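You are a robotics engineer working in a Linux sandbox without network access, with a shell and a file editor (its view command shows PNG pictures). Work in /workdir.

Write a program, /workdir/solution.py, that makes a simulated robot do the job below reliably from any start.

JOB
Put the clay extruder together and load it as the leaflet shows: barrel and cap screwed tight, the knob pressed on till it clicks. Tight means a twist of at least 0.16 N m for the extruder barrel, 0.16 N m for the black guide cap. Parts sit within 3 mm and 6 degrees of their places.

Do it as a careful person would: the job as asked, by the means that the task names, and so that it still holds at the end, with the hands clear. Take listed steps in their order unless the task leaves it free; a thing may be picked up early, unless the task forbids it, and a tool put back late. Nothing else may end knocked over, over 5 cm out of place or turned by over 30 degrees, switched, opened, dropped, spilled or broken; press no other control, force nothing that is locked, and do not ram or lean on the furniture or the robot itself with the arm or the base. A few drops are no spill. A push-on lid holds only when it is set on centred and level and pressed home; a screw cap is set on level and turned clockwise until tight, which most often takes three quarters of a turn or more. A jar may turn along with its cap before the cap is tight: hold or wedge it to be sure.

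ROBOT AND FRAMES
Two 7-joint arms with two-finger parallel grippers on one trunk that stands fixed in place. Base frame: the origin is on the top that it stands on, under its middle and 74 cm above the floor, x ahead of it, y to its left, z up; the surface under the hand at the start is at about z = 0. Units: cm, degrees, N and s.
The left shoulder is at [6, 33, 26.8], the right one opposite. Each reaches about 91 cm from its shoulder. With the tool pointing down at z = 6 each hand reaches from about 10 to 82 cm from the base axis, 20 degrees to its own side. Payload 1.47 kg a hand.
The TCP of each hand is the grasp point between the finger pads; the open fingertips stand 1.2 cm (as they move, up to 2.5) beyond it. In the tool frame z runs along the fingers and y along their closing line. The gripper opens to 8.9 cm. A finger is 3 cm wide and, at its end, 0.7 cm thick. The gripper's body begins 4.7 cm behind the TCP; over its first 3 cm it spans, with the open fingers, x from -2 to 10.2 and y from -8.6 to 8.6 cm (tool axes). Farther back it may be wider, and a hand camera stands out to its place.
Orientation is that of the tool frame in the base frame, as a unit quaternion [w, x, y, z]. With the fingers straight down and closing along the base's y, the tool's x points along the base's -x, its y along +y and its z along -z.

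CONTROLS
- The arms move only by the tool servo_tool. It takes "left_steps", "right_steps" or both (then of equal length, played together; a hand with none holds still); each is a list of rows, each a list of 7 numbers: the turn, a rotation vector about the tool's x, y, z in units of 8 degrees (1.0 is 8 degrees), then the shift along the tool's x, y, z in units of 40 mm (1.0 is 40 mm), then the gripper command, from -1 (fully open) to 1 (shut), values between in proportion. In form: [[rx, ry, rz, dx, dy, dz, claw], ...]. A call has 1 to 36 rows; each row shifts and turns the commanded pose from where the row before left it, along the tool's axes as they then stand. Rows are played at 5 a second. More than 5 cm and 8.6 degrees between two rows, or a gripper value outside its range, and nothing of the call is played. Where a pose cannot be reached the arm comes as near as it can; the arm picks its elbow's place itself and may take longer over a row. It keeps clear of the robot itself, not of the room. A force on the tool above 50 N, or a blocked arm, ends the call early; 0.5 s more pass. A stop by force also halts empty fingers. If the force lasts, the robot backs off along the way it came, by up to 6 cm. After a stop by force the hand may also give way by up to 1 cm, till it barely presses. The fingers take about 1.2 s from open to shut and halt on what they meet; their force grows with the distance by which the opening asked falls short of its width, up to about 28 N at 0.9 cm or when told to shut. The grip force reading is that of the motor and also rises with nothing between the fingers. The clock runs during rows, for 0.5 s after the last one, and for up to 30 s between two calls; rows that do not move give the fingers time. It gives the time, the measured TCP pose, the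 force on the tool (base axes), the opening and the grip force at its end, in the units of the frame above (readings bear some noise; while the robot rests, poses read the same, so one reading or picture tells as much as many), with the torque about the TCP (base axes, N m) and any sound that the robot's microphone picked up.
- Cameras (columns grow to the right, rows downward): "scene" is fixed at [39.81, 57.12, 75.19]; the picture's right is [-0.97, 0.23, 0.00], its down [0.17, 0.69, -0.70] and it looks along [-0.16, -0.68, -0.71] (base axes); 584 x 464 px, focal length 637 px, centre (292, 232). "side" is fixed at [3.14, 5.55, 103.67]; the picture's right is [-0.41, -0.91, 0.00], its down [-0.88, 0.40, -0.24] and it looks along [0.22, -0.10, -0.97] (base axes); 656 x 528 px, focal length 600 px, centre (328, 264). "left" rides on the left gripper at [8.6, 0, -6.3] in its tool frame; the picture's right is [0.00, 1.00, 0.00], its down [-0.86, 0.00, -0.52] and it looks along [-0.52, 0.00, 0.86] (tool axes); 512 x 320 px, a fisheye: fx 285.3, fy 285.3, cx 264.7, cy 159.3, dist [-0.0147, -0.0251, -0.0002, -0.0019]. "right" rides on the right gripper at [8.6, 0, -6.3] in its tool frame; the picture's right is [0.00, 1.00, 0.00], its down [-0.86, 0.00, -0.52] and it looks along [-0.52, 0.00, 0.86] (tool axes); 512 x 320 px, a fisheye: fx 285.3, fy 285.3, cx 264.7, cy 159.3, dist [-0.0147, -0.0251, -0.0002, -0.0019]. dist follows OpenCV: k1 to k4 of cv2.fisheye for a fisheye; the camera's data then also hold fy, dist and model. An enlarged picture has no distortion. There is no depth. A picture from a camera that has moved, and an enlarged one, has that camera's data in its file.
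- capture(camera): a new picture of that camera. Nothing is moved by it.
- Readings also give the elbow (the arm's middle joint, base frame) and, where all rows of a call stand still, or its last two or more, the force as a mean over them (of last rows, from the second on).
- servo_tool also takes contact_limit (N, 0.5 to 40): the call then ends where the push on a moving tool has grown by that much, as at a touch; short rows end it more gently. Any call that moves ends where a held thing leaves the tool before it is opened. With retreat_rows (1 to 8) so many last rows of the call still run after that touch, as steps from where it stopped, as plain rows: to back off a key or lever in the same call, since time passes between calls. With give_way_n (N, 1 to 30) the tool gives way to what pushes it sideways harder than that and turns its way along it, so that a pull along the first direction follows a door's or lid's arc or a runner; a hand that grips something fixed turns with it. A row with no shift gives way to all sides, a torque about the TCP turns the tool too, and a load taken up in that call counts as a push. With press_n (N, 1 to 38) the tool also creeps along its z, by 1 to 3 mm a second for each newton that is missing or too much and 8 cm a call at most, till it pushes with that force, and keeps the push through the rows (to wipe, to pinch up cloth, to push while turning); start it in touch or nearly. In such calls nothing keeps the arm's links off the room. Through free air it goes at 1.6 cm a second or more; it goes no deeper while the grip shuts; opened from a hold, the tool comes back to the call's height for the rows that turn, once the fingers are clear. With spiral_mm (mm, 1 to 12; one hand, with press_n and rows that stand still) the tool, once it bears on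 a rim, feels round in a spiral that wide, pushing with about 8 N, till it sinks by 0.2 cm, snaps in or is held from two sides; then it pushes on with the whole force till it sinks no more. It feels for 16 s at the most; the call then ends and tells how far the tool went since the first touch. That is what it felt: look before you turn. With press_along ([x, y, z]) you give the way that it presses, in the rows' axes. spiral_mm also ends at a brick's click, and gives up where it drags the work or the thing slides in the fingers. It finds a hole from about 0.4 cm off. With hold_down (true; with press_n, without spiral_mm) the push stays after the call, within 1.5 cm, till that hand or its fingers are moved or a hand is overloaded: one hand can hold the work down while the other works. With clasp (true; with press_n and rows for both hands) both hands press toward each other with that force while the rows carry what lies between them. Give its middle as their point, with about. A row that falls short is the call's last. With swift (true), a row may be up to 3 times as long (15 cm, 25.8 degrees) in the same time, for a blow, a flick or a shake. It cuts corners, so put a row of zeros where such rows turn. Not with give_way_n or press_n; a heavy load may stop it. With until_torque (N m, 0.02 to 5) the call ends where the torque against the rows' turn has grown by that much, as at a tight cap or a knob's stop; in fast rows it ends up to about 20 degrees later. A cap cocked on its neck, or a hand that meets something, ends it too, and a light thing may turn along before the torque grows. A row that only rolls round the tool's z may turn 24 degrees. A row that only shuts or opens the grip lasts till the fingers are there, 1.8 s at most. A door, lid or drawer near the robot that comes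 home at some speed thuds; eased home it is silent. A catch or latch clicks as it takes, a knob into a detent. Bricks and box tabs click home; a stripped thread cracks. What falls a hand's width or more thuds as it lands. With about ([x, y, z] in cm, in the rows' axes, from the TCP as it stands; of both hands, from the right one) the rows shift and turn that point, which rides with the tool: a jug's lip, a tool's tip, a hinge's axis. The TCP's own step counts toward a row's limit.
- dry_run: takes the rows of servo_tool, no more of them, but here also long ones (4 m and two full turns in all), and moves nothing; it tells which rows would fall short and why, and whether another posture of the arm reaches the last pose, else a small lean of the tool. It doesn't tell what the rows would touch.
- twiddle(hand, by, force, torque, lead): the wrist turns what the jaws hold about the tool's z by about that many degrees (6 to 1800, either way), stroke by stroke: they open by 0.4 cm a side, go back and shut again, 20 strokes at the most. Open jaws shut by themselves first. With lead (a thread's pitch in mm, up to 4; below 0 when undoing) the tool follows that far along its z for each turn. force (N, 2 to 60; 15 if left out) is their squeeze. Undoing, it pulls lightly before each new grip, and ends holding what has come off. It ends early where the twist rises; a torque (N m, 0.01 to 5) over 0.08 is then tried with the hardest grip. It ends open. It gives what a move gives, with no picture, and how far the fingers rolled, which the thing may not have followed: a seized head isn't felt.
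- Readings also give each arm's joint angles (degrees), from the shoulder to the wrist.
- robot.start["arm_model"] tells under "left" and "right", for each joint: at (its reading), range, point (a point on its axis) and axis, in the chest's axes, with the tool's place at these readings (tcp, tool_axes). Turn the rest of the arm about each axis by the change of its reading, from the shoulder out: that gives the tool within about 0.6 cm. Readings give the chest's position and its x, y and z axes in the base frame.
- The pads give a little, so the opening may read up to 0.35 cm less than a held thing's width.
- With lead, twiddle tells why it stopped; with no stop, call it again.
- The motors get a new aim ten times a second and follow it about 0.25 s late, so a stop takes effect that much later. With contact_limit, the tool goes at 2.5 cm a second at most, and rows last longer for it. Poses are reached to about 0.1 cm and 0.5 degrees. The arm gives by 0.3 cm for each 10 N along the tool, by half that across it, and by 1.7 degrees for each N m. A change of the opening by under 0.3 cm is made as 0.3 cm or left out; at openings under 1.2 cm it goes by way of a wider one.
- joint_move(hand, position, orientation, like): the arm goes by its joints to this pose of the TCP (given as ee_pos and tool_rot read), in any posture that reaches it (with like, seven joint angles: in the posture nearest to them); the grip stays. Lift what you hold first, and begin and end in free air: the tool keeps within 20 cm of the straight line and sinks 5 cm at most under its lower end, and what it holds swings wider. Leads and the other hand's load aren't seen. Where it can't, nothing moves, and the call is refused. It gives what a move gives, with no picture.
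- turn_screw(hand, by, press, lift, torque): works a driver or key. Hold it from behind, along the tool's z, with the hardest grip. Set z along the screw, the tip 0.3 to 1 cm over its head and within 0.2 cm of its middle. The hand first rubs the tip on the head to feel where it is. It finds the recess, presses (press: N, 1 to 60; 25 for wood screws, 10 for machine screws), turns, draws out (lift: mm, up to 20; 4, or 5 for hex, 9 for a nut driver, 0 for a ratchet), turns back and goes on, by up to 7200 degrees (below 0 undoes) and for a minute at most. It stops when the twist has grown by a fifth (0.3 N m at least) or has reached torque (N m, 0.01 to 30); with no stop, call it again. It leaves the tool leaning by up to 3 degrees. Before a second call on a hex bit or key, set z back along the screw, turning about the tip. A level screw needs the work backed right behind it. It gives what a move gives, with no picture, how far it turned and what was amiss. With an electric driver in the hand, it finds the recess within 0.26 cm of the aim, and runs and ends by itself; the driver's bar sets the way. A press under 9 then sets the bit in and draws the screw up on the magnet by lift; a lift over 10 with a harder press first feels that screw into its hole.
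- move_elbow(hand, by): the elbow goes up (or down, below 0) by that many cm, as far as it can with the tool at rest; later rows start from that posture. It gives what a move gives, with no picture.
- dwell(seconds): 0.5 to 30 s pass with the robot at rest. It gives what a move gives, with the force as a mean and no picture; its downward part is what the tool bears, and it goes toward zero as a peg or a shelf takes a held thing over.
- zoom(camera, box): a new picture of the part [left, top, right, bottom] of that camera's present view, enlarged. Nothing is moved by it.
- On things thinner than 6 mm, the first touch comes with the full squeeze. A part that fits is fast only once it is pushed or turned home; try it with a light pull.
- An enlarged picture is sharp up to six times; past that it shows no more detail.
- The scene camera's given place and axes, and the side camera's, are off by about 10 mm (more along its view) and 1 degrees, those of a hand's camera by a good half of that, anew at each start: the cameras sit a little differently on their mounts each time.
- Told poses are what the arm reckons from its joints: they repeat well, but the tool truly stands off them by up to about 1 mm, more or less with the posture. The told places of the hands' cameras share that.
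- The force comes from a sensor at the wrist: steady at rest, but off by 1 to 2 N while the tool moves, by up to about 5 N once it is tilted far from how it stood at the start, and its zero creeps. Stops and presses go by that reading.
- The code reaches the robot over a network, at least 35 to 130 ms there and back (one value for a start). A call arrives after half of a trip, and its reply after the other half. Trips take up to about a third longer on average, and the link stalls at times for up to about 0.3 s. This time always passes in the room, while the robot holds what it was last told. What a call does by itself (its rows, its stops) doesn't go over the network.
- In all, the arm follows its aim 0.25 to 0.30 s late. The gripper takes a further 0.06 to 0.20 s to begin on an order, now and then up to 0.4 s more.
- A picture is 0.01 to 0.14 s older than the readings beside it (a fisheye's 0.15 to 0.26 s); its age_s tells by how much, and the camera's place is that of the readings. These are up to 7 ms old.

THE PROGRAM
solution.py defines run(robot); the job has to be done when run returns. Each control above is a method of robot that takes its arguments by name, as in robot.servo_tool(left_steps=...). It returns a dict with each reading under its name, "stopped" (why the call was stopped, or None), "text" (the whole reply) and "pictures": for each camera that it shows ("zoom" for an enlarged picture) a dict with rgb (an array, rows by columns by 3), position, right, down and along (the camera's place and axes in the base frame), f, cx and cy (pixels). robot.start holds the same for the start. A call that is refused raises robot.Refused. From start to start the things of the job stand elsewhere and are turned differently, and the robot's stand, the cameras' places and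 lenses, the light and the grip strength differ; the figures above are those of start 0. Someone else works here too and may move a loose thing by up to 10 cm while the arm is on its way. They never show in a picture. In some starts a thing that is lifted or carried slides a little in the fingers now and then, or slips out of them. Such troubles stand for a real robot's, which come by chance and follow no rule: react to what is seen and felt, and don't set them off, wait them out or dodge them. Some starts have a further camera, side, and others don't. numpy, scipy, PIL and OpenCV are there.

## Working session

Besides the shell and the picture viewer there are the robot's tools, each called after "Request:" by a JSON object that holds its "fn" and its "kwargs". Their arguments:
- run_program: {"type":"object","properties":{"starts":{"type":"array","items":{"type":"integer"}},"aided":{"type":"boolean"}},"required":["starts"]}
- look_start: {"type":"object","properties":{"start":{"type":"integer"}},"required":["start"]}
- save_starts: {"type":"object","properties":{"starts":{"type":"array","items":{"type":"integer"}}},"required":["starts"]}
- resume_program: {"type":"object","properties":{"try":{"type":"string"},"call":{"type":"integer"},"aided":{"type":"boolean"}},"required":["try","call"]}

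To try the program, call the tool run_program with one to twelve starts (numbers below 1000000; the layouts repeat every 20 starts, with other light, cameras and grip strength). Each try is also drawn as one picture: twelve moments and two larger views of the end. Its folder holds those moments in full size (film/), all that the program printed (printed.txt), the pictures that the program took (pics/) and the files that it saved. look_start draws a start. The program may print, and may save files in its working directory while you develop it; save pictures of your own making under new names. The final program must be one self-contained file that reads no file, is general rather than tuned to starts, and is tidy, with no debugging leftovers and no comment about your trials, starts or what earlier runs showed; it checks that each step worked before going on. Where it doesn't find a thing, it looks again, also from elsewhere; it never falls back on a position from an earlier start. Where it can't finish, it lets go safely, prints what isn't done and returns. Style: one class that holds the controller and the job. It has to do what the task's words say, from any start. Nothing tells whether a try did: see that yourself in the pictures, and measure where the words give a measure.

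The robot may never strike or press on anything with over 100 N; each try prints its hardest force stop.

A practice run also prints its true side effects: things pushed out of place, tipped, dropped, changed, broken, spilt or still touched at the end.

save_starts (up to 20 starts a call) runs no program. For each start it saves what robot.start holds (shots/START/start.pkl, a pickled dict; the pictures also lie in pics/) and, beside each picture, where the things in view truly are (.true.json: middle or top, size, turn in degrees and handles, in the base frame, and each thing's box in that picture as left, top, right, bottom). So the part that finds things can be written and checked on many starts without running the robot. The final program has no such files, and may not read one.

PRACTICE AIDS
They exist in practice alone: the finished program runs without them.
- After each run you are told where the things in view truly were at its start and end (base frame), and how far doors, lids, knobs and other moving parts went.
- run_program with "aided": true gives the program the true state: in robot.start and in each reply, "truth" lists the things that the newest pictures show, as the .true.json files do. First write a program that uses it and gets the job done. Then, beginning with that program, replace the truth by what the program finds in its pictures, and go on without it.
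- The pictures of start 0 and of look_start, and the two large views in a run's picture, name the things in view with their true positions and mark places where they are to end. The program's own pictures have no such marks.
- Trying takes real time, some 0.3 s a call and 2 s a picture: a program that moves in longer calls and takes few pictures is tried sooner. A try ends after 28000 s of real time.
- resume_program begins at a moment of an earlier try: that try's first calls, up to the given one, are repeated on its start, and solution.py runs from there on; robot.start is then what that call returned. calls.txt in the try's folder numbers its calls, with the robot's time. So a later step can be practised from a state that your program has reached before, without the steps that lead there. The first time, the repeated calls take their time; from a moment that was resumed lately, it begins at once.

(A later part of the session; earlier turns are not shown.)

```bash
cd /workdir && cat src/d_vision.py
```

```text
    # ---- pictures ----

    def read_mount(self, hand):
        """A hand's camera in its tool frame: its x is the picture's right, its z the line of sight."""
        picture = self.robot.start["pictures"][hand]
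        axes = Rotation.from_matrix(np.c_[picture["right"], picture["down"], picture["along"]])
        return np.linalg.inv(self.tool(hand)) @ pose(picture["position"], axes.as_rotvec(degrees=True))

    def view(self, hand, picture):
        """A hand camera's picture, with its lens and what the robot then hid."""
        bodies = [TRUNK_SPHERES, MAST_SPHERES] + [self.body(side) for side in HANDS]
        bodies += [FLANGE_SPHERES + (*arm.foot, 0) for arm in self.arms.values()]
        return SimpleNamespace(hand=hand, tool=self.tool(hand), opening=self.opening(hand), bodies=np.vstack(bodies),
                               image=cv2.GaussianBlur(picture["rgb"].astype(np.float32), (0, 0), 0.8),
                               focal=np.array([picture["f"], picture.get("fy", picture["f"])]),
                               centre=np.array([picture["cx"], picture["cy"]]) - 0.5,
                               dist=picture["dist"] if picture.get("model") == "fisheye" else None)

    def capture(self, hand):
        return self.view(hand, self.call("capture", camera=hand)["pictures"][hand])

    def zoom(self, hand, points):
        """An enlarged picture round these points."""
        lens = self.lenses[hand]
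        pixels = self.project(lens, apply(np.linalg.inv(self.tool(hand) @ self.mounts[hand]), points))
        size = np.array(lens.image.shape[1::-1])
        half = np.clip(0.55 * np.ptp(pixels, axis=0).max() + 10, 43, size.min() / 2)
        middle = np.clip((pixels.min(axis=0) + pixels.max(axis=0)) / 2, half, size - half)
        box = np.r_[middle - half, middle + half].round().astype(int).tolist()
        return self.view(hand, self.call("zoom", camera=hand, box=box)["pictures"]["zoom"])

    def eye(self, view):
        """Where the camera stood."""
        return view.tool @ self.mounts[view.hand]

    @staticmethod
    def project(view, points):
        """Pixels of points that are given in the camera's frame."""
        if view.dist is None:
            return points[..., :2] / np.maximum(points[..., 2:], 0.1) * view.focal + view.centre
        span = np.maximum(np.hypot(points[..., :1], points[..., 1:2]), 1e-9)
        angle = np.minimum(np.arctan2(span, points[..., 2:]), 1.4)
        bent = angle * np.polyval([*view.dist[::-1], 1], angle ** 2)
        return points[..., :2] * bent / span * view.focal + view.centre

    def sight_lines(self, view):
        """For each pixel of a wide picture, its direction in the base frame."""
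        if view.hand not in self.rays:
            rows, columns = np.indices(view.image.shape[:2])
            flat = (np.dstack([columns, rows]) - view.centre) / view.focal
            bent = np.maximum(np.linalg.norm(flat, axis=2, keepdims=True), 1e-9)
            angles = np.linspace(0, 1.4, 300)
            angle = np.interp(bent, angles * np.polyval([*view.dist[::-1], 1], angles ** 2), angles)
            self.rays[view.hand] = np.dstack([flat / bent * np.sin(angle), np.cos(angle)])
        return (self.rays[view.hand] @ self.eye(view)[:3, :3].T).astype(np.float32)

    @staticmethod
    def hidden(points, eye, faces, skin=0.02):
        """Which points are hidden from the eye by a convex solid, less a skin."""
        height = points @ faces[:, :3].T + faces[:, 3] + skin
        rise = (eye - points) @ faces[:, :3].T
        crossing = -height / np.where(np.abs(rise) < 1e-9, 1e-9, rise)
        return (np.where(rise < 0, crossing, 0).max(axis=-1).clip(0)
                < np.where(rise >= 0, crossing, 1).min(axis=-1).clip(None, 1))

    # ---- fitting outlines ----

    def screens(self, view, others=()):
        """The fingers and these (name, pose), as convex solids in the camera's frame."""
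        tip, pad = fingertip(view.opening), view.opening / 2
        finger = np.array([(x, y, z) for x in (-1.8, 1.8) for y, z in
                           ((pad - 0.15, tip + 0.2), (pad + 1.1, tip + 0.2), (pad - 0.15, tip - 7), (pad + 3.5, tip - 7))])
        tool = np.linalg.inv(self.mounts[view.hand])
        solids = [ConvexHull(apply(tool, finger * [1, side, 1])).equations for side in (1, -1)]
        for name, at in others:
            pieces = PARTS[name].faces[:1] + STAVES if name == "barrel" else PARTS[name].faces
            solids += [(faces - [0, 0, 0, 0.15]) @ np.linalg.inv(at) @ self.eye(view) for faces in pieces]
        return solids

    def outline(self, view, part, local, screens):
        """Visible points along a part's outlines (in its own frame), their pixels and their normals."""
        eye = np.linalg.inv(local)[:3, 3]
        found = []
        for index, piece in enumerate(part.pieces + part.marks):
            pixels = self.project(view, apply(local, piece))
            ring = cv2.convexHull(pixels.astype(np.float32), returnPoints=False)[:, 0]
            ring = np.r_[ring, ring[0]]
            sides = np.diff(pixels[ring], axis=0)
            lengths = np.linalg.norm(sides, axis=1) + 1e-9
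            ends = np.r_[0, np.cumsum(lengths)]
            spots = np.arange(1, ends[-1], np.clip(ends[-1] / 40, 2, 6))
            side = np.searchsorted(ends, spots) - 1
            share = ((spots - ends[side]) / lengths[side])[:, None]
            points = piece[ring[side]] * (1 - share) + piece[ring[side + 1]] * share
            seen = np.ones(len(points), bool)
            for faces in part.faces[:index] + part.faces[index + 1:] + [faces @ local for faces in screens]:
                seen &= ~self.hidden(points, eye, faces)
            found.append(np.c_[points, sides[side, ::-1] * [1, -1] / lengths[side, None]][seen])
        points, normals = np.hsplit(np.vstack(found), [3])
        pixels = self.project(view, apply(local, points))
        inside = ((pixels > 4) & (pixels < np.array(view.image.shape[1::-1]) - 5)).all(axis=1)
        return points[inside], pixels[inside], normals[inside]

    @staticmethod
    def edges(view, pixels, normals, reach):
        """How far along each normal the picture's nearest strong edge lies, and its weight."""
        steps = np.arange(-reach - 1.5, reach + 1.6, 0.5)
        lines = pixels[:, None] + steps[:, None] * normals[:, None]
        beside = normals[:, None, ::-1] * [1.5, -1.5]
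        colours = sum(cv2.remap(view.image, (lines + side * beside).astype(np.float32), None, cv2.INTER_LINEAR,
                                borderMode=cv2.BORDER_REPLICATE) for side in (-1, 0, 1)) / 3
        slope = np.linalg.norm((colours[:, 2:] - colours[:, :-2]) @ TINTS * (1.6, 1.6, 0.7), axis=2)
        steps = steps[1:-1]
        peak = (slope * np.exp(-0.5 * (steps / reach) ** 2))[:, 1:-1].argmax(axis=1) + 1
        before, top, after = (slope[np.arange(len(peak)), peak + shift] for shift in (-1, 0, 1))
        real = (top >= before) & (top >= after) & (top > 2.5)
        offsets = steps[peak] + 0.25 * real * (before - after) / np.minimum(before - 2 * top + after, -1e-6)
        return offsets, np.minimum(top / 8, 1) * real

    def fit(self, part, views, screens, place, values, spreads, reach):
        """Adjust values till the part's outlines lie on the pictures' edges.

        place(values, index) is the part's pose in that view's camera frame; spreads say how far
        from zero each value is likely to be, and reach (cm) how far off the outline may start.
        Gives the values and the share of the outline that lies on an edge.
        """
        values, spreads = np.array(values, float), np.array(spreads, float)
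        free = np.flatnonzero(spreads)
        stiffness = np.diag(spreads[free] ** -2.0)
        for shrink in (1, 0.8, 0.6, 0.4, 0.25, 0.15, 0.1):
            rows = []
            for index, view in enumerate(views):
                local = place(values, index)
                points, pixels, normals = self.outline(view, part, local, screens[index])
                if len(points) < 8:
                    continue
                scale = view.focal[0] / np.linalg.norm(apply(local, points), axis=1).mean()
                window = np.clip(reach * shrink * scale, 2.0, 40.0)
                offsets, weights = self.edges(view, pixels, normals, window)
                nudged = np.array([place(values + 1e-3 * step, index) for step in np.eye(len(values))[free]])
                slopes = ((self.project(view, apply(nudged, points)) - pixels) * normals).sum(axis=2).T / 1e-3
                rows.append(np.c_[offsets, weights, np.full((len(points), 2), (window, max(0.03 * scale, 1.0))), slopes])
            if not rows:
                return values, 0.0
            rows = np.vstack(rows)
            offsets, weights, windows, slack = rows[:, :4].T
            slopes, misses = rows[:, 4:], np.zeros(len(rows))
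            for _ in range(8):
                trust = 0.1 * weights / (1 + (misses / np.maximum(windows / 4, 0.7)) ** 2) ** 2
                step = np.linalg.solve(slopes.T @ (slopes * trust[:, None]) + stiffness,
                                       slopes.T @ (trust * offsets) - stiffness @ values[free])
                misses = offsets - slopes @ step
            values[free] += step
        return values, float(np.mean((np.abs(misses) < slack) & (weights > 0)))

    def refine(self, name, view, at, spreads, reach, others=(), axes=None):
        """A thing's pose as one picture shows it, and how well it fits.

        spreads: how far it may shift along and turn about the given axes (the base's if none).
        """
        centre = pose(self.middle(name, at), (0, 0, 0) if axes is None else turn_of(axes))
        own, camera = np.linalg.inv(centre) @ at, np.linalg.inv(self.eye(view)) @ centre
        values, quality = self.fit(PARTS[name], [view], [self.screens(view, others)],
                                   lambda values, _: camera @ pose(values[:3], values[3:]) @ own,
                                   np.zeros(6), spreads, reach)
        return centre @ pose(values[:3], values[3:]) @ own, quality

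    # ---- finding things by colour and shape ----

    def label(self, view):
        """Name the colour of each pixel of a wide picture; UNSEEN where the table is hidden."""
        lines = view.lines = self.sight_lines(view)
        eye = self.eye(view)[:3, 3]
        ground = eye - lines * eye[2] / np.minimum(lines[..., 2:], -1e-3)
        middle, span = (0, 90) if self.stand is None or self.leaflet is None else (self.stand[:3, 3], WORK_RADIUS)
        free = (ground[..., 0] > -6) & (np.linalg.norm(ground - middle, axis=2) < span) & (view.image.max(axis=2) > 4)
        spans = view.bodies[:, :3] - eye
        distances = np.linalg.norm(spans, axis=1)
        sines = (view.bodies[:, 3] + 0.15 + 0.008 * distances) / distances
        for span, distance, sine in zip(spans, distances, sines):
            if sine < 0.9:
                free &= lines @ (span / distance).astype(np.float32) < np.sqrt(1 - sine ** 2)
        if self.leaflet is not None:
            faces = ConvexHull(apply(self.leaflet, LEAFLET)).equations
            free[free] = ~self.hidden(ground[free], eye, faces, -0.6)
        view.colours = np.full(free.shape, UNSEEN)
        if free.sum() > 1000:
            tints = np.log(view.image + 8) @ TINTS
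            warmth = tints[..., 0] - tints[..., 1]
            wood = (free & (np.abs(warmth - np.percentile(warmth[free], 80)) < 0.2)).astype(np.float32)[..., None]
            sums = cv2.resize(np.dstack([tints * wood, wood]), None, fx=0.125, fy=0.125, interpolation=cv2.INTER_AREA)
            sums = cv2.GaussianBlur(sums, (0, 0), 3) + 0.02 * sums.mean(axis=(0, 1))
            tints -= cv2.resize(sums[..., :3] / sums[..., 3:], free.shape[::-1])
            distances = (((tints[free, None] - COLOURS[:, 1:]) * np.float32([1, 1, 0.3])) ** 2).sum(axis=2)
            view.colours[free] = COLOURS[distances.argmin(axis=1), 0]
        return view.colours

    def silhouette(self, view, name, at):
        """The window of a picture round a thing, and for each of its pieces each pixel's distance (cm) outside it."""
        local = np.linalg.inv(self.eye(view)) @ at
        hulls = [cv2.convexHull(self.project(view, apply(local, piece)).astype(np.float32))[:, 0]
                 for piece in PARTS[name].pieces]
        scale = view.focal[0] / np.linalg.norm(local[:3, 3])
        size = view.image.shape[1::-1]
        low = np.clip(np.vstack(hulls).min(axis=0) - 1.2 * scale, 0, np.subtract(size, 1)).astype(int)
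        high = np.clip(np.vstack(hulls).max(axis=0) + 1.2 * scale + 2, low + 1, size).astype(int)
        distances, framed = [], 0
        for hull in hulls:
            inside = np.zeros((high - low)[::-1], np.uint8)
            cv2.fillConvexPoly(inside, (16 * (hull - low)).astype(np.int32), 1, shift=4)
            inward, outward = (cv2.distanceTransform(mask, cv2.DIST_L2, 3).clip(0, 999) for mask in (inside, 1 - inside))
            distances.append((outward - inward + inside) / scale)
            framed += int(inside.sum())
        in_frame = min(framed / (sum(map(cv2.contourArea, hulls)) + 1), 1)
        return np.s_[low[1]:high[1], low[0]:high[0]], np.array(distances), in_frame

    def overlap(self, name, view, at):
        """How well a thing's colour fills its silhouette and no more, how much of it shows, and a better pose."""
        part = PARTS[name]
        window, distances, in_frame = self.silhouette(view, name, at)
        colours, distance = view.colours[window], distances[:part.coloured].min(axis=0)
        seen = (colours != UNSEEN) & (distances[part.coloured:].min(axis=0, initial=1) > 0)
        alike = seen & (colours == part.colour) & (distance < 1.2)
        inside = seen & (distance < -0.05)
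        if name == "barrel" and (alike & inside).any():  # its walls mirror the wood, and its bore is dark
            hull = cv2.convexHull(np.argwhere(alike & inside)[:, ::-1].astype(np.int32))
            alike |= seen & (cv2.fillConvexPoly(np.zeros(alike.shape, np.uint8), hull, 1) > 0) & (colours <= BLACK)
        shown = in_frame * np.mean(colours[distance < 0.4] != UNSEEN) if inside.any() else 0.0
        if not (alike.any() and inside.any()):
            return 0.0, shown, at
        depth = apply(at, part.pieces[0]).mean(axis=0)[2] - self.eye(view)[2, 3]
        here, there = (view.lines[window][mask].mean(axis=0) for mask in (inside, alike))
        better = moved(at, (there / there[2] - here / here[2]) * depth)
        return (inside & alike).sum() / (inside | alike & (distance > 0.15)).sum(), shown, better

    def judge(self, name, views, at, thorough=False):
        """How well the pictures bear out a thing at about this pose (None if none shows it), and its pose."""
        verdicts = []
        for view in views:
            score, shown, there = self.overlap(name, view, self.overlap(name, view, at)[2])
            if shown > 0.5:
                if thorough and score > 0.3:
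                    there, quality = self.refine(name, view, there, (1, 1, 0, 0, 0, 10), 0.7)
                    score = 0.7 * self.overlap(name, view, there)[0] + 0.3 * quality
                verdicts.append((score, shown ** 6 * 2500 / np.sum((self.eye(view) - at)[:3, 3] ** 2), there))
        if not verdicts:
            return None, at
        scores, weights, poses = zip(*verdicts)
        return np.dot(scores, weights) / (np.sum(weights) + 0.02), poses[np.argmax(np.power(scores, 4) * weights)]

    @staticmethod
    def ways_to_lie(name, eye, line, anyhow):
        """Every pose in which a thing may lie with its middle on a line of sight, and how unusual each is."""
        part = PARTS[name]
        middle = UP * np.vstack(part.pieces[:part.coloured])[:, 2].max() / 2
        for index, (tilt, height) in enumerate(part.rests if anyhow else part.rests[:1]):
            for yaw in (0,) if part.round and tilt % 180 == 0 else range(0, 180 if name == "dish" else 360, 12):
                at = pose(UP * height, (0, 0, yaw)) @ pose(turn=(0, tilt, 0))
                away = eye - apply(at, middle[None])[0]
                yield moved(at, away - line * away[2] / line[2]), 0.06 * (index > 0)

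    def spot(self, name, views, anyhow=False):
        """The best match for a thing on the table in some wide pictures, as (score, pose)."""
        part = PARTS[name]
        size = np.prod(np.ptp(np.vstack(part.pieces[:part.coloured]), axis=0)[:2])
        guesses = []
        for view in views:
            eye = self.eye(view)[:3, 3]
            mask = cv2.morphologyEx((view.colours == part.colour).astype(np.uint8), cv2.MORPH_OPEN, np.ones((3, 3)))
            _, _, boxes, centres = cv2.connectedComponentsWithStats(mask)
            for box, (column, row) in zip(boxes[1:], centres[1:].astype(int)):
                distance = (1.2 - eye[2]) / view.lines[row, column, 2]
                if not 0.2 < box[4] * (distance / view.focal[0]) ** 2 / size < 3:
                    continue
                tried = []
                for at, oddness in self.ways_to_lie(name, eye, view.lines[row, column], anyhow):
                    match, shown, at = self.overlap(name, view, self.overlap(name, view, at)[2])
                    tried.append(((match - oddness) * min(shown + 0.1, 1), oddness, at))
                guesses += sorted(tried, key=lambda guess: -guess[0])[:3]
        hits = [(0.0, None)]
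        for match, oddness, at in sorted(guesses, key=lambda guess: -guess[0])[:8]:
            if match > 0.4:
                score, at = self.judge(name, views, at, thorough=True)
                hits.append(((score or 0.0) - oddness, at))
        return max(hits, key=lambda hit: hit[0])

    def find_leaflet(self, views):
        """Place the leaflet by its pale face and the wood before and beside it, if these pictures show it."""
        def face(sideways, upward):
            return np.array([(0.47 * v, u, 0.88 * v) for u in sideways for v in upward])

        front, sides = np.linspace(-19, 19, 9), (-1, 1)
        pale = np.vstack([face(front, (0.8, 2.5)), face(20.2 * np.array(sides), (2, 4, 6, 8, 11, 14))])
        wood = np.vstack([face(front, (0,)) - (0.8, 0, 0), face(front, (0,)) - (2.5, 0, 0),
                          face(21.8 * np.array(sides), (0, 2, 4)), face(23.5 * np.array(sides), (0, 2, 4))])
        probes, signs = np.vstack([pale, wood]), np.r_[np.ones(len(pale)), -np.ones(len(wood))]
        known, self.leaflet = self.leaflet, None
        maps = [np.pad((colours == PALE) * 1.0 - (colours == WOOD), 1) for colours in map(self.label, views)]
        best = np.array([46.0, 0.0, 0.0])
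        for spans, counts in (((18, 36, 54), (19, 25, 19)), ((2, 4, 6), (9, 13, 9))):
            grid = np.stack(np.meshgrid(*map(np.linspace, best - spans, best + spans, counts)), axis=-1).reshape(-1, 3)
            turned = (probes[:, 0] + 1j * probes[:, 1]) * np.exp(1j * np.radians(grid[:, 2:]))
            points = np.dstack([turned.real + grid[:, :1], turned.imag + grid[:, 1:2], turned.real * 0 + probes[:, 2]])
            votes = 0
            for view, signed in zip(views, maps):
                pixels = self.project(view, apply(np.linalg.inv(self.eye(view)), points)) + 1.5
                columns, rows = np.moveaxis(np.clip(pixels, 0, np.array(signed.shape[::-1]) - 1).astype(int), -1, 0)
                votes = votes + signed[rows, columns] * signs
            scores = np.clip(votes, -1.5, 1.5).mean(axis=1) / 1.5
            best = grid[scores > scores.max() - 0.005 * (counts[0] < 10) - 1e-9].mean(axis=0)
        self.leaflet = pose((*best[:2], 0), (0, 0, best[2])) if scores.max() > 0.6 else known

    def strike(self, views, name, at):
        """Mark a thing's part of these wide pictures as explained."""
        for view in views:
            window, distances, _ = self.silhouette(view, name, at)
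            view.colours[window][distances.min(axis=0) < 0.4] = UNSEEN

    def votes(self, name, views, points):
        """How far these wide pictures show a thing's colour at each point, from -1 to 1."""
        total = 0
        for view in views:
            signed = np.float32(view.colours == PARTS[name].colour) * 2 - (view.colours != UNSEEN)
            signed = np.pad(cv2.GaussianBlur(signed, (0, 0), 4), 1)
            pixels = self.project(view, apply(np.linalg.inv(self.eye(view)), points)) + 1.5
            columns, rows = np.clip(pixels, 0, np.array(signed.shape[::-1]) - 1).astype(int).T
            total = total + signed[rows, columns]
        return total / len(views)

    def tumbled(self, name, views, point):
        """The best match for a thing near a point, at any height and turned any way, as (score, pose)."""
        part = PARTS[name]
        others = [(other, at) for other, at in {"stand": self.stand, **self.things, **self.fitted}.items()
                  if other != name]
        for view in views:
            self.label(view)
        for other, at in others:
            if other in self.things or part.colour == PALE and other != "stand":
                self.strike(views, other, at)
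        grid = np.mgrid[-9:9:0.4, -9:9:0.4, 0.6:22:0.4].reshape(3, -1).T + point * [1, 1, 0]
        votes = self.votes(name, views, grid)
        centres = []
        for _ in range(2):
            near = np.linalg.norm(grid - grid[votes.argmax()], axis=1) < 1.5 + np.ptp(part.corners, axis=0).max() / 2
            centres.append(grid[near & (votes > votes.max() - 0.15)].mean(axis=0))
            votes[near] = -1
        if np.linalg.norm((point - self.stand[:3, 3])[:2]) < 6:
            centres.append(self.stand[:3, 3] + UP * (ENTRIES.get(name, (7,))[0] + 0.5))
        body = np.vstack(part.pieces[:part.coloured])
        own = pose(-UP * body[:, 2].max() / 2)
        tilts = (0,) if name == "dish" else range(0, 91 if name in REVERSIBLE else 181, 30)
        starts = [pose(centre, (0, 0, yaw)) @ pose(turn=(0, tilt, 0))
                  for centre, tilt, yaw in product(centres, tilts, range(0, 360, 30))]
        starts += [self.things[name] @ np.linalg.inv(own)] if name in self.things else []
        screens = [self.screens(view, others) for view in views]
        cameras = [np.linalg.inv(self.eye(view)) for view in views]

        def fitted(start, reach):
            values, quality = self.fit(part, views, screens, lambda values, index:
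                                       cameras[index] @ start @ pose(values[:3], values[3:]) @ own,
                                       np.zeros(6), [1, 1, 1, 20, 20, 20], reach)
            at = start @ pose(values[:3], values[3:])
            colour = self.votes(name, views, apply(at, 0.6 * apply(own, body[::8]))).mean()
            return quality + 0.2 * colour - 0.3 * (apply(at @ own, part.corners)[:, 2].min() < -0.4), at

        fits = sorted((fitted(start, 0.8) for start in starts), key=lambda fit: -fit[0])
        score, at = max((fitted(at, 0.4) for _, at in fits[:6]), key=lambda fit: fit[0])
        return score, at @ pose(turn=(0, 180 * (name in REVERSIBLE and at[2, 2] < 0), 0)) @ own

    def update(self, views, anyhow=True):
        """Bring what is known of the loose things into line with these wide pictures."""
        def find(name):
            score, at = self.spot(name, views, anyhow)
            if at is not None and name in self.things:  # it takes a good match near by to overrule what is known
                score -= 0.12 + (not 2.5 < np.linalg.norm((at - self.things[name])[:3, 3]) < 16)
            return score, at

        for view in views:
            self.label(view)
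        for name, at in [("stand", self.stand), *self.fitted.items()]:
            self.strike(views, name, at)
        settled = [*self.fitted, *(load.name for load in self.loads.values() if load is not None)]
        verdicts = {name: self.judge(name, views, at) for name, at in self.things.items() if name not in settled}
        for name, (score, at) in verdicts.items():
            if score is None or score > 0.5:
                self.strike(views, name, at)
            if score is not None and score > 0.5:
                settled.append(name)
                self.things[name] = at if self.distance(at, self.things[name]) > 0.8 else self.things[name]
        hits = {name: find(name) for name in LOOSE if name not in settled}
        while hits:
            name = max(hits, key=lambda name: hits[name][0])
            score, at = hits.pop(name)
            self.trace("spotted", name, score, at)
            if score > 0.55:
                self.things[name] = at
                self.strike(views, name, at)
                hits.update({other: find(other) for other in hits if PARTS[other].colour == PARTS[name].colour})
```

```bash
cd /workdir && cat src/e_look.py
```

```text
    # ---- looking round ----

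    def reach(self, hand, plans):
        """Take the arm to the first of these plans that it has a route to; gives that plan's index."""
        for _, index, posture in plans[:6]:
            if self.travel(hand, posture):
                return index
        raise Trouble(f"the {hand} arm finds no way there")

    def look(self, hand, point, distance, yaw=0, tilts=(25, 10)):
        """A wide picture of a point from about that distance, with the hand turned as near to yaw as may be."""
        paths, costs = [], []
        for turn, (rank, tilt) in product(range(-180, 180, 20), enumerate(tilts)):
            tool = downward((0, 0, 0), yaw + turn, tilt)
            camera = tool @ self.mounts[hand]
            paths.append([moved(tool, point - camera[:3, 3] - distance * camera[:3, 2])])
            costs.append(rank + abs(turn) / 15)
        self.reach(hand, self.rank(hand, paths, costs, self.hand_spheres(self.opening(hand), self.loads[hand])))
        self.rest()
        return self.capture(hand)

    def look_round(self, stations, done):
        """Wide pictures from these (hand, x, y, yaw) in turn, till done(pictures) is true."""
        views = []
        for hand, x, y, yaw in stations:
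            try:
                views.append(self.look(hand, np.array([x, y, 0.0]), 50, yaw))
            except Trouble:
                continue
            if done(views):
                break
        return views

    def find_fixtures(self, views):
        """Look for the leaflet and the stand in these pictures; tells whether both are found."""
        if len(views) > 1:
            self.find_leaflet(views)
            for view in views:
                self.label(view)
            score, stand = self.spot("stand", views)
            self.stand = stand if score > 0.6 else None
        return self.leaflet is not None and self.stand is not None

    def calibrate(self, hand):
        """Learn from the bare stand how a hand's camera sits, and where this arm reckons the stand to be."""
        stand, middle = PARTS["stand"], apply(self.stand, np.array([[-1.0, 0, 3]]))[0]
        wides, closes, errors, told = [], [], [], self.mounts[hand]
        for aside, distance, yaw in ((0, 28, 0), (0, 24, 70), (0, 24, -70), (0, 26, -160),
                                     (11, 22, 0), (-11, 22, 0), (0, 18, 0)):
            wides.append(self.look(hand, middle + (0, aside, 0), distance, yaw, (0, 12)))
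            self.label(wides[-1])
            at = self.judge("stand", wides[-1:], self.stand, thorough=True)[1]
            close = self.zoom(hand, apply(at, stand.corners))
            at, quality = self.refine("stand", close, at, (1, 1, 1, 1, 1, 2), 0.6)
            if quality > 0.3:
                closes.append(close)
                error = np.linalg.inv(self.stand) @ at
                errors += [*error[:3, 3], *turn_of(error)]
        if len(closes) < 4:
            raise Trouble(f"the {hand} camera does not make out the stand")

        def place(values, index):
            """values: how far off are the camera, the stand, the tool in all postures, and each single posture."""
            mount, at, lean, own = (pose(*values[6 * k:6 * k + 6].reshape(2, 3)) for k in (0, 1, 2, 3 + index))
            tool = closes[index].tool.copy()
            tool[:3, :3] = lean[:3, :3] @ tool[:3, :3]
            return np.linalg.inv(tool @ told @ mount) @ self.stand @ own @ at

        spreads = np.r_[[0.6] * 6, 2, 2, 0.05, 0, 0, 3, 0, 0, 0, 0.4, 0.4, 0, [0.03] * len(errors)]
        values = np.r_[np.zeros(18), errors]
        for reach in (0.3, 0.15):
            values, quality = self.fit(stand, closes, [self.screens(close) for close in closes], place, values,
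                                       spreads, reach)
            self.mounts[hand] = told @ pose(values[:3], values[3:6])
        self.stand = self.stands[hand] = self.stand @ pose(values[6:9], values[9:12])
        self.trace("calibrated", hand, quality, values)
        return wides

    def survey(self):
        """Find the leaflet, the stand and the loose things, and calibrate both hands' cameras."""
        for hand in HANDS:
            self.move(hand, moved(self.tool(hand), UP * max(34 - self.tool(hand)[2, 3], 0)))
        self.park("right")
        views = self.look_round(STATIONS["left"] + STATIONS["right"], self.find_fixtures)
        if self.leaflet is None or self.stand is None:
            raise Trouble("the leaflet or the stand is nowhere to be seen")
        self.update(views, anyhow=False)
        views += self.calibrate("left")
        views += self.look_round(STATIONS["right"][:2], lambda views: False)
        views += self.calibrate("right")
        self.find_leaflet(views)
        self.things = {}
        self.update(views, anyhow=False)

    @staticmethod
    def middle(name, at):
        return apply(at, UP[None] * PARTS[name].height / 2)[0]

    def inspect(self, hand, name, at, spreads=(0.5, 0.5, 0.02, 0, 0, 5), reach=0.5):
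        """A thing's pose from an enlarged picture, and how well it fits."""
        view = self.zoom(hand, apply(at, PARTS[name].corners))
        others = [(other, there) for other, there in {"stand": self.stand, **self.things, **self.fitted}.items()
                  if other != name]
        starts = [at @ pose(turn=(0, 0, yaw)) for yaw in range(0, 90, 15)] if name == "die" else [at]
        fits = [self.refine(name, view, start, spreads, reach, others) for start in starts]
        self.trace("inspect", name, view, *max(fits, key=lambda fit: fit[1]))
        return max(fits, key=lambda fit: fit[1])

    def sight(self, name, at, slack):
        """A part's pose within slack of this one, as seen from here or else from another side; None if it is not."""
        hand = self.busy
        for turn in (0, 100):
            if turn:
                self.look(hand, self.middle(name, at), 24, heading(self.tool(hand)[:, 1]) - 90 + turn, (20, 10))
            seen, quality = self.inspect(hand, name, at, slack * np.array([1, 1, 1, 10, 10, 25]), 1.5 * slack)
            if quality > 0.3:
                return seen
        return None

    def at_stand(self, name, at):
        """Whether a part at this pose has arrived: it only has to be let go or made fast."""
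        at = np.linalg.inv(self.stand) @ at
        x, y, z = (at - SEATS[name])[:3, 3]
        if name == "dish":
            return -9 < x < 2 and abs(y) < 7.5 and -0.7 < z < 2 and abs(at[0, 0]) > 0.9 and at[2, 2] > 0.9
        return np.hypot(x, y) < 0.5 and abs(z) < 0.9 and at[2, 2] > 0.99

    def on_table(self, name, at):
        """The plain way of lying on the table that this pose amounts to; None if the thing leans or lies higher."""
        for tilt, height in PARTS[name].rests:
            plain = pose(UP * height, (0, 0, heading(at[:, 2 if tilt % 180 else 0]))) @ pose(turn=(0, tilt, 0))
            shift = self.middle(name, at) - self.middle(name, plain)
            if abs(shift[2]) < 0.3 and plain[:3, 2] @ at[:3, 2] > np.cos(np.radians(6)):
                return moved(plain, shift * [1, 1, 0])
        return None

    def pin_down(self, name, point):
        """A thing's pose however it has fallen, from pictures taken round a point; None if they do not show it."""
        hand = self.busy if abs(point[1]) < 15 else "left" if point[1] > 0 else "right"
        views = []
        for yaw in (0, 120, -120):
            with suppress(Trouble):
                views.append(self.look(hand, point, 30, yaw, (0, 12)))
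        quality, at = self.tumbled(name, views, point) if len(views) > 1 else (0.0, None)
        self.trace("pinned", name, views, point, quality, at)
        if quality < 0.5:
            return None
        plain = self.on_table(name, at)
        return at if plain is None else plain

    def places(self, name):
        """Points at which a missing thing may be, the likeliest first."""
        stations = STATIONS[self.busy] + STATIONS[OTHER[self.busy]]
        drops = [self.middle(name, self.parted[name])] if name in self.parted else []
        for station in [(self.busy, x, y, 0) for x, y, _ in drops] + stations:
            views = self.look_round([station], any)
            self.things.pop(name, None)
            self.update(views)
            if name in self.things:
                yield self.middle(name, self.things[name])
            if drops:
                yield drops.pop() * [1, 1, 0.4]
        yield self.stand[:3, 3] + UP * 4

    def search(self, name):
        """Find a thing that is not where it was: it may have fallen into its place, or anywhere else."""
        if name in self.parted:
            at = moved(self.parted[name], UP * (SEATS[name] - self.parted[name])[2, 3])
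            if self.at_stand(name, at):
                self.things[name] = at
                seen = self.sight(name, at, 0.4)
                if seen is not None and self.at_stand(name, seen):
                    self.things[name] = seen
                    return
        for point in self.places(name):
            seen = self.pin_down(name, point)
            if seen is not None:
                self.things[name] = seen
                return
        self.things.pop(name, None)
        raise Trouble(f"the {name} is nowhere to be seen")

    def trace(self, *words):
        pass
```

```bash
cd /workdir && cat src/f_handle.py
```

```text
    # ---- taking and setting down ----

    @staticmethod
    def closing_lines(name, at):
        """The lines along which the fingers can shut on a thing, each with the thing's pose as it is then reckoned."""
        poses = [at, at @ pose(UP * PARTS[name].height, (0, 180, 0))] if name in REVERSIBLE else [at]
        if name == "dish":
            return [(side * at[:3, 1], at @ pose(turn=(0, 0, end))) for end in (0, 180) for side in (1, -1)]
        if abs(at[2, 2]) > 0.8:
            there = max(poses, key=lambda there: there[2, 2])
            return [(unit(np.cross(there[:3, 2], way)), there) for way in lathe((1, 0), sides=24)]
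        return [(unit(np.cross(UP, side * at[:3, 2])), there) for there in poses for side in (1, -1)]

    def grips(self, name, at, leans, hold):
        """Ways to grip a thing by one of its holds; leans are (tilt about the closing line, roll about its axis)."""
        part = PARTS[name]
        height, width = part.holds[hold]
        tip = fingertip(width)
        corners = np.array([(x, side * (width + LEEWAY + 1.4) / 2, tip) for x in (-1.55, 1.55) for side in (-1, 1)])
        found = []
        for (closing, there), (tilt, roll) in product(self.closing_lines(name, at), leans):
            standing = there[2, 2] > 0.8
            end = -3.6 * (name == "dish")  # the end that stays clear of the stand's ring
            spot = apply(there, np.array([[end, 0, part.pinch + 0.5 if standing and not hold else height]]))[0]
            fingers = unit(closing * closing[2] - UP)
            tool = np.vstack([np.c_[np.cross(closing, fingers), closing, fingers, spot], (0, 0, 0, 1)])
            aside = 1.2 * np.sin(np.radians(tilt)) * (abs(there[2, 2]) > 0.8)
            tool = tool @ pose(turn=(0, tilt, 0)) @ pose((aside, 0, (0.5 if standing else 1.2) - tip))
            tool = there @ pose(turn=(0, 0, roll)) @ np.linalg.inv(there) @ tool
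            tool = raised(tool, max(0.25 - apply(tool, corners)[:, 2].min(), 0))
            topward = tool[:3, 2] @ there[:3, 2] < -0.45
            if topward:  # the fingertips also have to clear what it is stood on
                lowest = apply(np.linalg.inv(there) @ tool, corners)[:, 2].min()
                tool = moved(tool, there[:3, 2] * max(0.25 - lowest, 0))
            load = SimpleNamespace(name=name, width=width, pose=np.linalg.inv(tool) @ there)
            x, y, z = apply(load.pose, part.corners).T
            if not ((np.abs(x) < 1.6) & (z < tip) & (np.abs(y) > width / 2 + 0.05) | (z < -4.2)).any():
                found.append(SimpleNamespace(
                    tool=tool, at=there, lean=(tilt, roll), hold=hold, topward=topward, load=load,
                    lowest=apply(tool, corners)[:, 2].min(),
                    cost=abs(heading(np.cross(closing, UP))) / 120 + abs(tilt) / 30 + abs(roll) / 10))
        return found

    def plan_grips(self, name, at, leans, hold=0, least=0.2, topward=False):
        """Grips that an arm can make with that much room to spare, best first; topward ones come from its top."""
        grips = [grip for grip in self.grips(name, at, leans, hold) if grip.topward or not topward]
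        paths = [[raised(grip.tool, height) for height in DESCENT] for grip in grips]
        width = PARTS[name].holds[hold][1]
        spheres = np.unique(np.vstack([self.hand_spheres(width), self.hand_spheres(width + LEEWAY)]), axis=0)
        plans = []
        for hand in HANDS if grips else ():
            for cost, index, posture in self.rank(hand, paths, [grip.cost for grip in grips], spheres, [name], least):
                plans.append(SimpleNamespace(cost=cost + 1.5 * (hand != self.busy), hand=hand, grip=grips[index],
                                             posture=posture))
        return sorted(plans, key=lambda plan: plan.cost)

    def plan_rests(self, hand, load, standing, wanted=8):
        """Ways to stand or lay a held thing where the next grip does better, as (plans, the thing's poses)."""
        name = load.name
        grid = np.array([(x, y, 0.0) for x in range(16, 50, 3) for y in range(-36, 37, 3)])
        free = self.gaps(hand, grid[:, None] + UP, np.zeros(1), [name], floor=-50).min(axis=1)
        here = self.things.get(name, self.tool(hand))[:3, 3]
        spots = []
        for spot in grid[np.argsort(np.maximum(12 - free, 0) + 0.08 * np.linalg.norm(grid - here, axis=1))]:
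            if len(spots) < 8 and all(np.linalg.norm(spot - other) > 5 for other in spots):
                spots.append(spot)
        rests = [(index * 0.3, at) for index, spot in enumerate(spots) for at in self.ways_to_rest(load, spot, standing)]
        if not rests:
            return [], []
        costs, rests = zip(*rests)
        paths = [[moved(rest, UP * (height + 0.1)) @ np.linalg.inv(load.pose) for height in DESCENT] for rest in rests]
        plans = self.rank(hand, paths, costs, self.hand_spheres(load.width + LEEWAY, load), [name], 0.6, tries=70)
        onward = ((plan, self.plan_grips(name, rests[plan[1]], [(0 if standing else 45, 0)], least=1.5, topward=True))
                  for plan in plans[:30])
        found = islice(((plan[0] + grips[0].cost, *plan[1:]) for plan, grips in onward if grips), wanted)
        return sorted(found, key=lambda plan: plan[0]), rests

    @staticmethod
    def ways_to_rest(load, spot, standing):
        """A load's poses when it stands at a spot, or lies there with the hand on its upper side."""
        part = PARTS[load.name]
        across = np.cross(load.pose[1, :3], UP)
        spin = heading(across * np.copysign(1, across @ load.pose[2, :3]))
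        for tilt, height in [(0, 0)] if standing else [rest for rest in part.rests if rest[0] % 180]:
            for yaw in range(0, 360, 30):
                at = pose(spot + UP * height, (0, 0, yaw)) @ pose(turn=(0, tilt, 0)) @ pose(turn=(0, 0, -spin))
                yield moved(at, -at[:3, 2] * part.height / 2 * [1, 1, 0])

    def choose_grip(self, name):
        """Grips from straight above if the thing stands and there is room; else grips to set it down better."""
        at = self.things[name]
        tilts = [(tilt, 0) for tilt in (0, 15, -15, 35, -35, 45, -45, 55)]
        rolls = list(product((0, 20, -20, 45, -45), (0, 12, -12, 24, -24) if abs(at[2, 2]) <= 0.8 else (0,)))
        # Each option: the detour that it means, its leans, its hold, and whether the thing is then stood or laid.
        options = [(0, [(0, 0)], 0, ())] if at[2, 2] > 0.99 or self.at_stand(name, at) else []
        options += [(5, tilts, 0, (True,)), (10, tilts, 0, (False,))]
        options += [(15, rolls, hold, (True, False)) for hold in range(len(PARTS[name].holds))]
        chosen = []
        for detour, leans, hold, ends in options:
            if any(cost < detour + 4 for cost, _ in chosen):
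                break
            plans = self.plan_grips(name, at, leans, hold, topward=ends == (True,))[:12]
            useful = (plan for plan in plans
                      if not ends or any(self.plan_rests(plan.hand, plan.grip.load, end, 1)[0] for end in ends))
            chosen += [(plan.cost + detour, plan) for plan in islice(useful, 3)]
        if not chosen:
            raise Trouble(f"no grip reaches the {name}")
        return [plan for _, plan in sorted(chosen, key=lambda choice: choice[0])]

    def approach(self, name):
        """Bring a hand over a thing, till the thing is seen to lie as the grip supposes; gives the hand and the grip."""
        for _ in range(5):
            if name not in self.things:
                self.search(name)
            plans = self.choose_grip(name)
            plan = next((plan for plan in plans[:6] if self.travel(plan.hand, plan.posture)), None)
            if plan is None:
                raise Trouble(f"no arm finds a way to the {name}")
            hand = plan.hand
            self.set_opening(hand, plan.grip.load.width + LEEWAY)
            if self.on_table(name, self.things[name]) is None:
                return hand, plan.grip
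            before, view = self.things[name], self.capture(hand)
            self.update([view])
            self.label(view)
            match, self.things[name] = self.judge(name, [view], self.things[name], thorough=True)
            self.trace("hover", name, plan, match)
            if match is not None and match < 0.5:
                del self.things[name]
            elif self.near(name, self.things[name], before):
                grip = self.regrip(plan.grip)
                path = [raised(grip.tool, height) for height in DESCENT]
                if self.rank(hand, [path], [0], self.hand_spheres(self.opening(hand)), [name], least=0.0):
                    return hand, grip
        raise Trouble(f"the {name} does not stay where it is seen")

    @staticmethod
    def near(name, at, other):
        """Whether two poses of a thing fill nearly the same space."""
        spheres = PARTS[name].spheres[:, :3]
        return np.linalg.norm(apply(at, spheres)[:, None] - apply(other, spheres), axis=2).min(axis=1).max() < 1.5

    def regrip(self, grip):
        """The grip like this one, for the thing's pose as now known."""
        name, (tilt, roll) = grip.load.name, grip.lean
        return min(self.grips(name, self.things[name], [(tilt, roll), (tilt, -roll)], grip.hold),
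                   key=lambda other: np.abs(other.tool - grip.tool).sum() - other.at[:3, 2] @ grip.at[:3, 2])

    def grasp(self, name):
        """Shut the fingers of a hand on a thing; gives that hand."""
        hand, grip = self.approach(name)
        top = apply(grip.at, PARTS[name].corners)[:, 2].max()
        self.move(hand, raised(grip.tool, top + 1 - grip.lowest), contact_limit=10)
        self.things[name], quality = self.inspect(hand, name, self.things[name])
        if quality < 0.22 or not self.near(name, self.things[name], grip.at):
            if self.on_table(name, grip.at) is None:
                del self.things[name]
            raise Trouble(f"the {name} is not under the hand")
        grip = self.regrip(grip)
        self.move(hand, raised(grip.tool, top + 0.5 - grip.lowest))
        self.move(hand, grip.tool, stride=0.4, contact_limit=5)
        self.set_opening(hand, 0)
        miss = (np.linalg.inv(grip.tool) @ self.tool(hand))[:3, 3] * [1, 0, 1]  # the fingers centre what they grip
        self.loads[hand] = SimpleNamespace(name=name, width=grip.load.width, pose=moved(grip.load.pose, -miss))
        del self.things[name]
        self.confirm_hold(hand)
        return hand

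    def take(self, name):
        """Pick a thing up; gives the hand that holds it."""
        hand = self.grasp(name)
        start = self.aims[hand]
        self.move(hand, raised(start, HOVER), stride=1.5)
        if not self.feel(hand):
            self.sink(hand, start, 0.5, 4)
            self.let_go(hand, HOVER)
            raise Trouble(f"what the fingers took does not look like the {name}")
        return hand

    def carried(self, hand):
        """The pose of a hand's load."""
        return self.tool(hand) @ self.loads[hand].pose

    def holds(self, hand):
        """Whether the fingers stand as far apart as their load is wide."""
        return abs(self.opening(hand) + 0.1 - self.loads[hand].width) < 0.4

    def confirm_hold(self, hand):
        if not self.holds(hand):
            raise Trouble(f"the {self.loads[hand].name} has slipped out")

    def in_fingers(self, name, view, held):
        """A held thing's pose in the tool frame as a picture shows it, though it may have slid; and how well it fits."""
        def refined(start, slack, reach):
            spreads = (slack, 0.05, slack, 0.3, 15 * slack, 3 if name == "die" else 0.3)
            at, quality = self.refine(name, view, start, spreads, reach, [("stand", self.stand)], view.tool)
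            at = np.linalg.inv(view.tool) @ at
            return quality - slack / 3 - 0.05 * self.distance(at, held) ** 2, at

        starts = [moved(view.tool @ pose(turn=(0, tilt, 0)) @ held, UP * -slide)
                  for slide, tilt in product((0, 0.35, 0.7, 1.05), (0, -5, 5))]
        fits = sorted((refined(start, 0.3, 0.3) for start in starts), key=lambda fit: -fit[0])
        fits = [refined(view.tool @ at, 0.3, 0.15) for _, at in fits[:3]] + [refined(view.tool @ held, 0.05, 0.1)]
        return max(fits, key=lambda fit: fit[0])

    def feel(self, hand):
        """Measure how the hand now holds its load; tells whether the load is seen."""
        load = self.loads[hand]
        self.confirm_hold(hand)
        view = self.zoom(hand, apply(self.carried(hand), PARTS[load.name].corners))
        quality, held = self.in_fingers(load.name, view, load.pose)
        self.trace("feel", hand, view, load.pose, [(quality, held)] * 2)
        if quality > 0.2:
            load.pose = held
        return quality > 0.2

    def sink(self, hand, goal, stride, limit):
        """Take the tool slowly toward a pose till it pushes with limit; gives how far it is left above it."""
        stopped = self.head_for(hand, goal, stride, contact_limit=limit)
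        self.trace("sink", hand, goal, stopped)
        return self.tool(hand)[2, 3] - goal[2, 3]

    def let_go(self, hand, rise):
        """Open the fingers and lift the hand off its load."""
        load = self.loads[hand]
        self.parted[load.name], self.loads[hand] = self.carried(hand), None
        self.set_opening(hand, max(load.width, self.opening(hand)) + LEEWAY)
        self.move(hand, moved(self.aims[hand], UP * rise), stride=1.5)

    def set_down(self, hand):
        """Stand the held thing on a free spot of the table, or else lay it there."""
        load = self.loads[hand]
        plans, rests = self.plan_rests(hand, load, standing=True)
        if not plans:
            plans, rests = self.plan_rests(hand, load, standing=False)
        rest = rests[self.reach(hand, plans)]
        self.rest()
        self.feel(hand)
        goal = rest @ np.linalg.inv(load.pose)
        self.head_for(hand, moved(goal, UP * 0.6), 1.5, contact_limit=10)
        self.confirm_hold(hand)
        if self.sink(hand, moved(goal, UP * -0.3), 0.06, 3) < 0.7:
            self.things[load.name] = rest
        self.let_go(hand, HOVER)

    def fetch(self, name):
        """Get a thing into a hand that holds it from above; gives the hand."""
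        for _ in range(6):
            hand = self.busy if self.loads[self.busy] else self.take(name)
            if self.loads[hand].pose[2, 2] < -np.cos(np.radians(8)):
                return hand
            self.set_down(hand)
        raise Trouble(f"the {name} cannot be taken from above")
```

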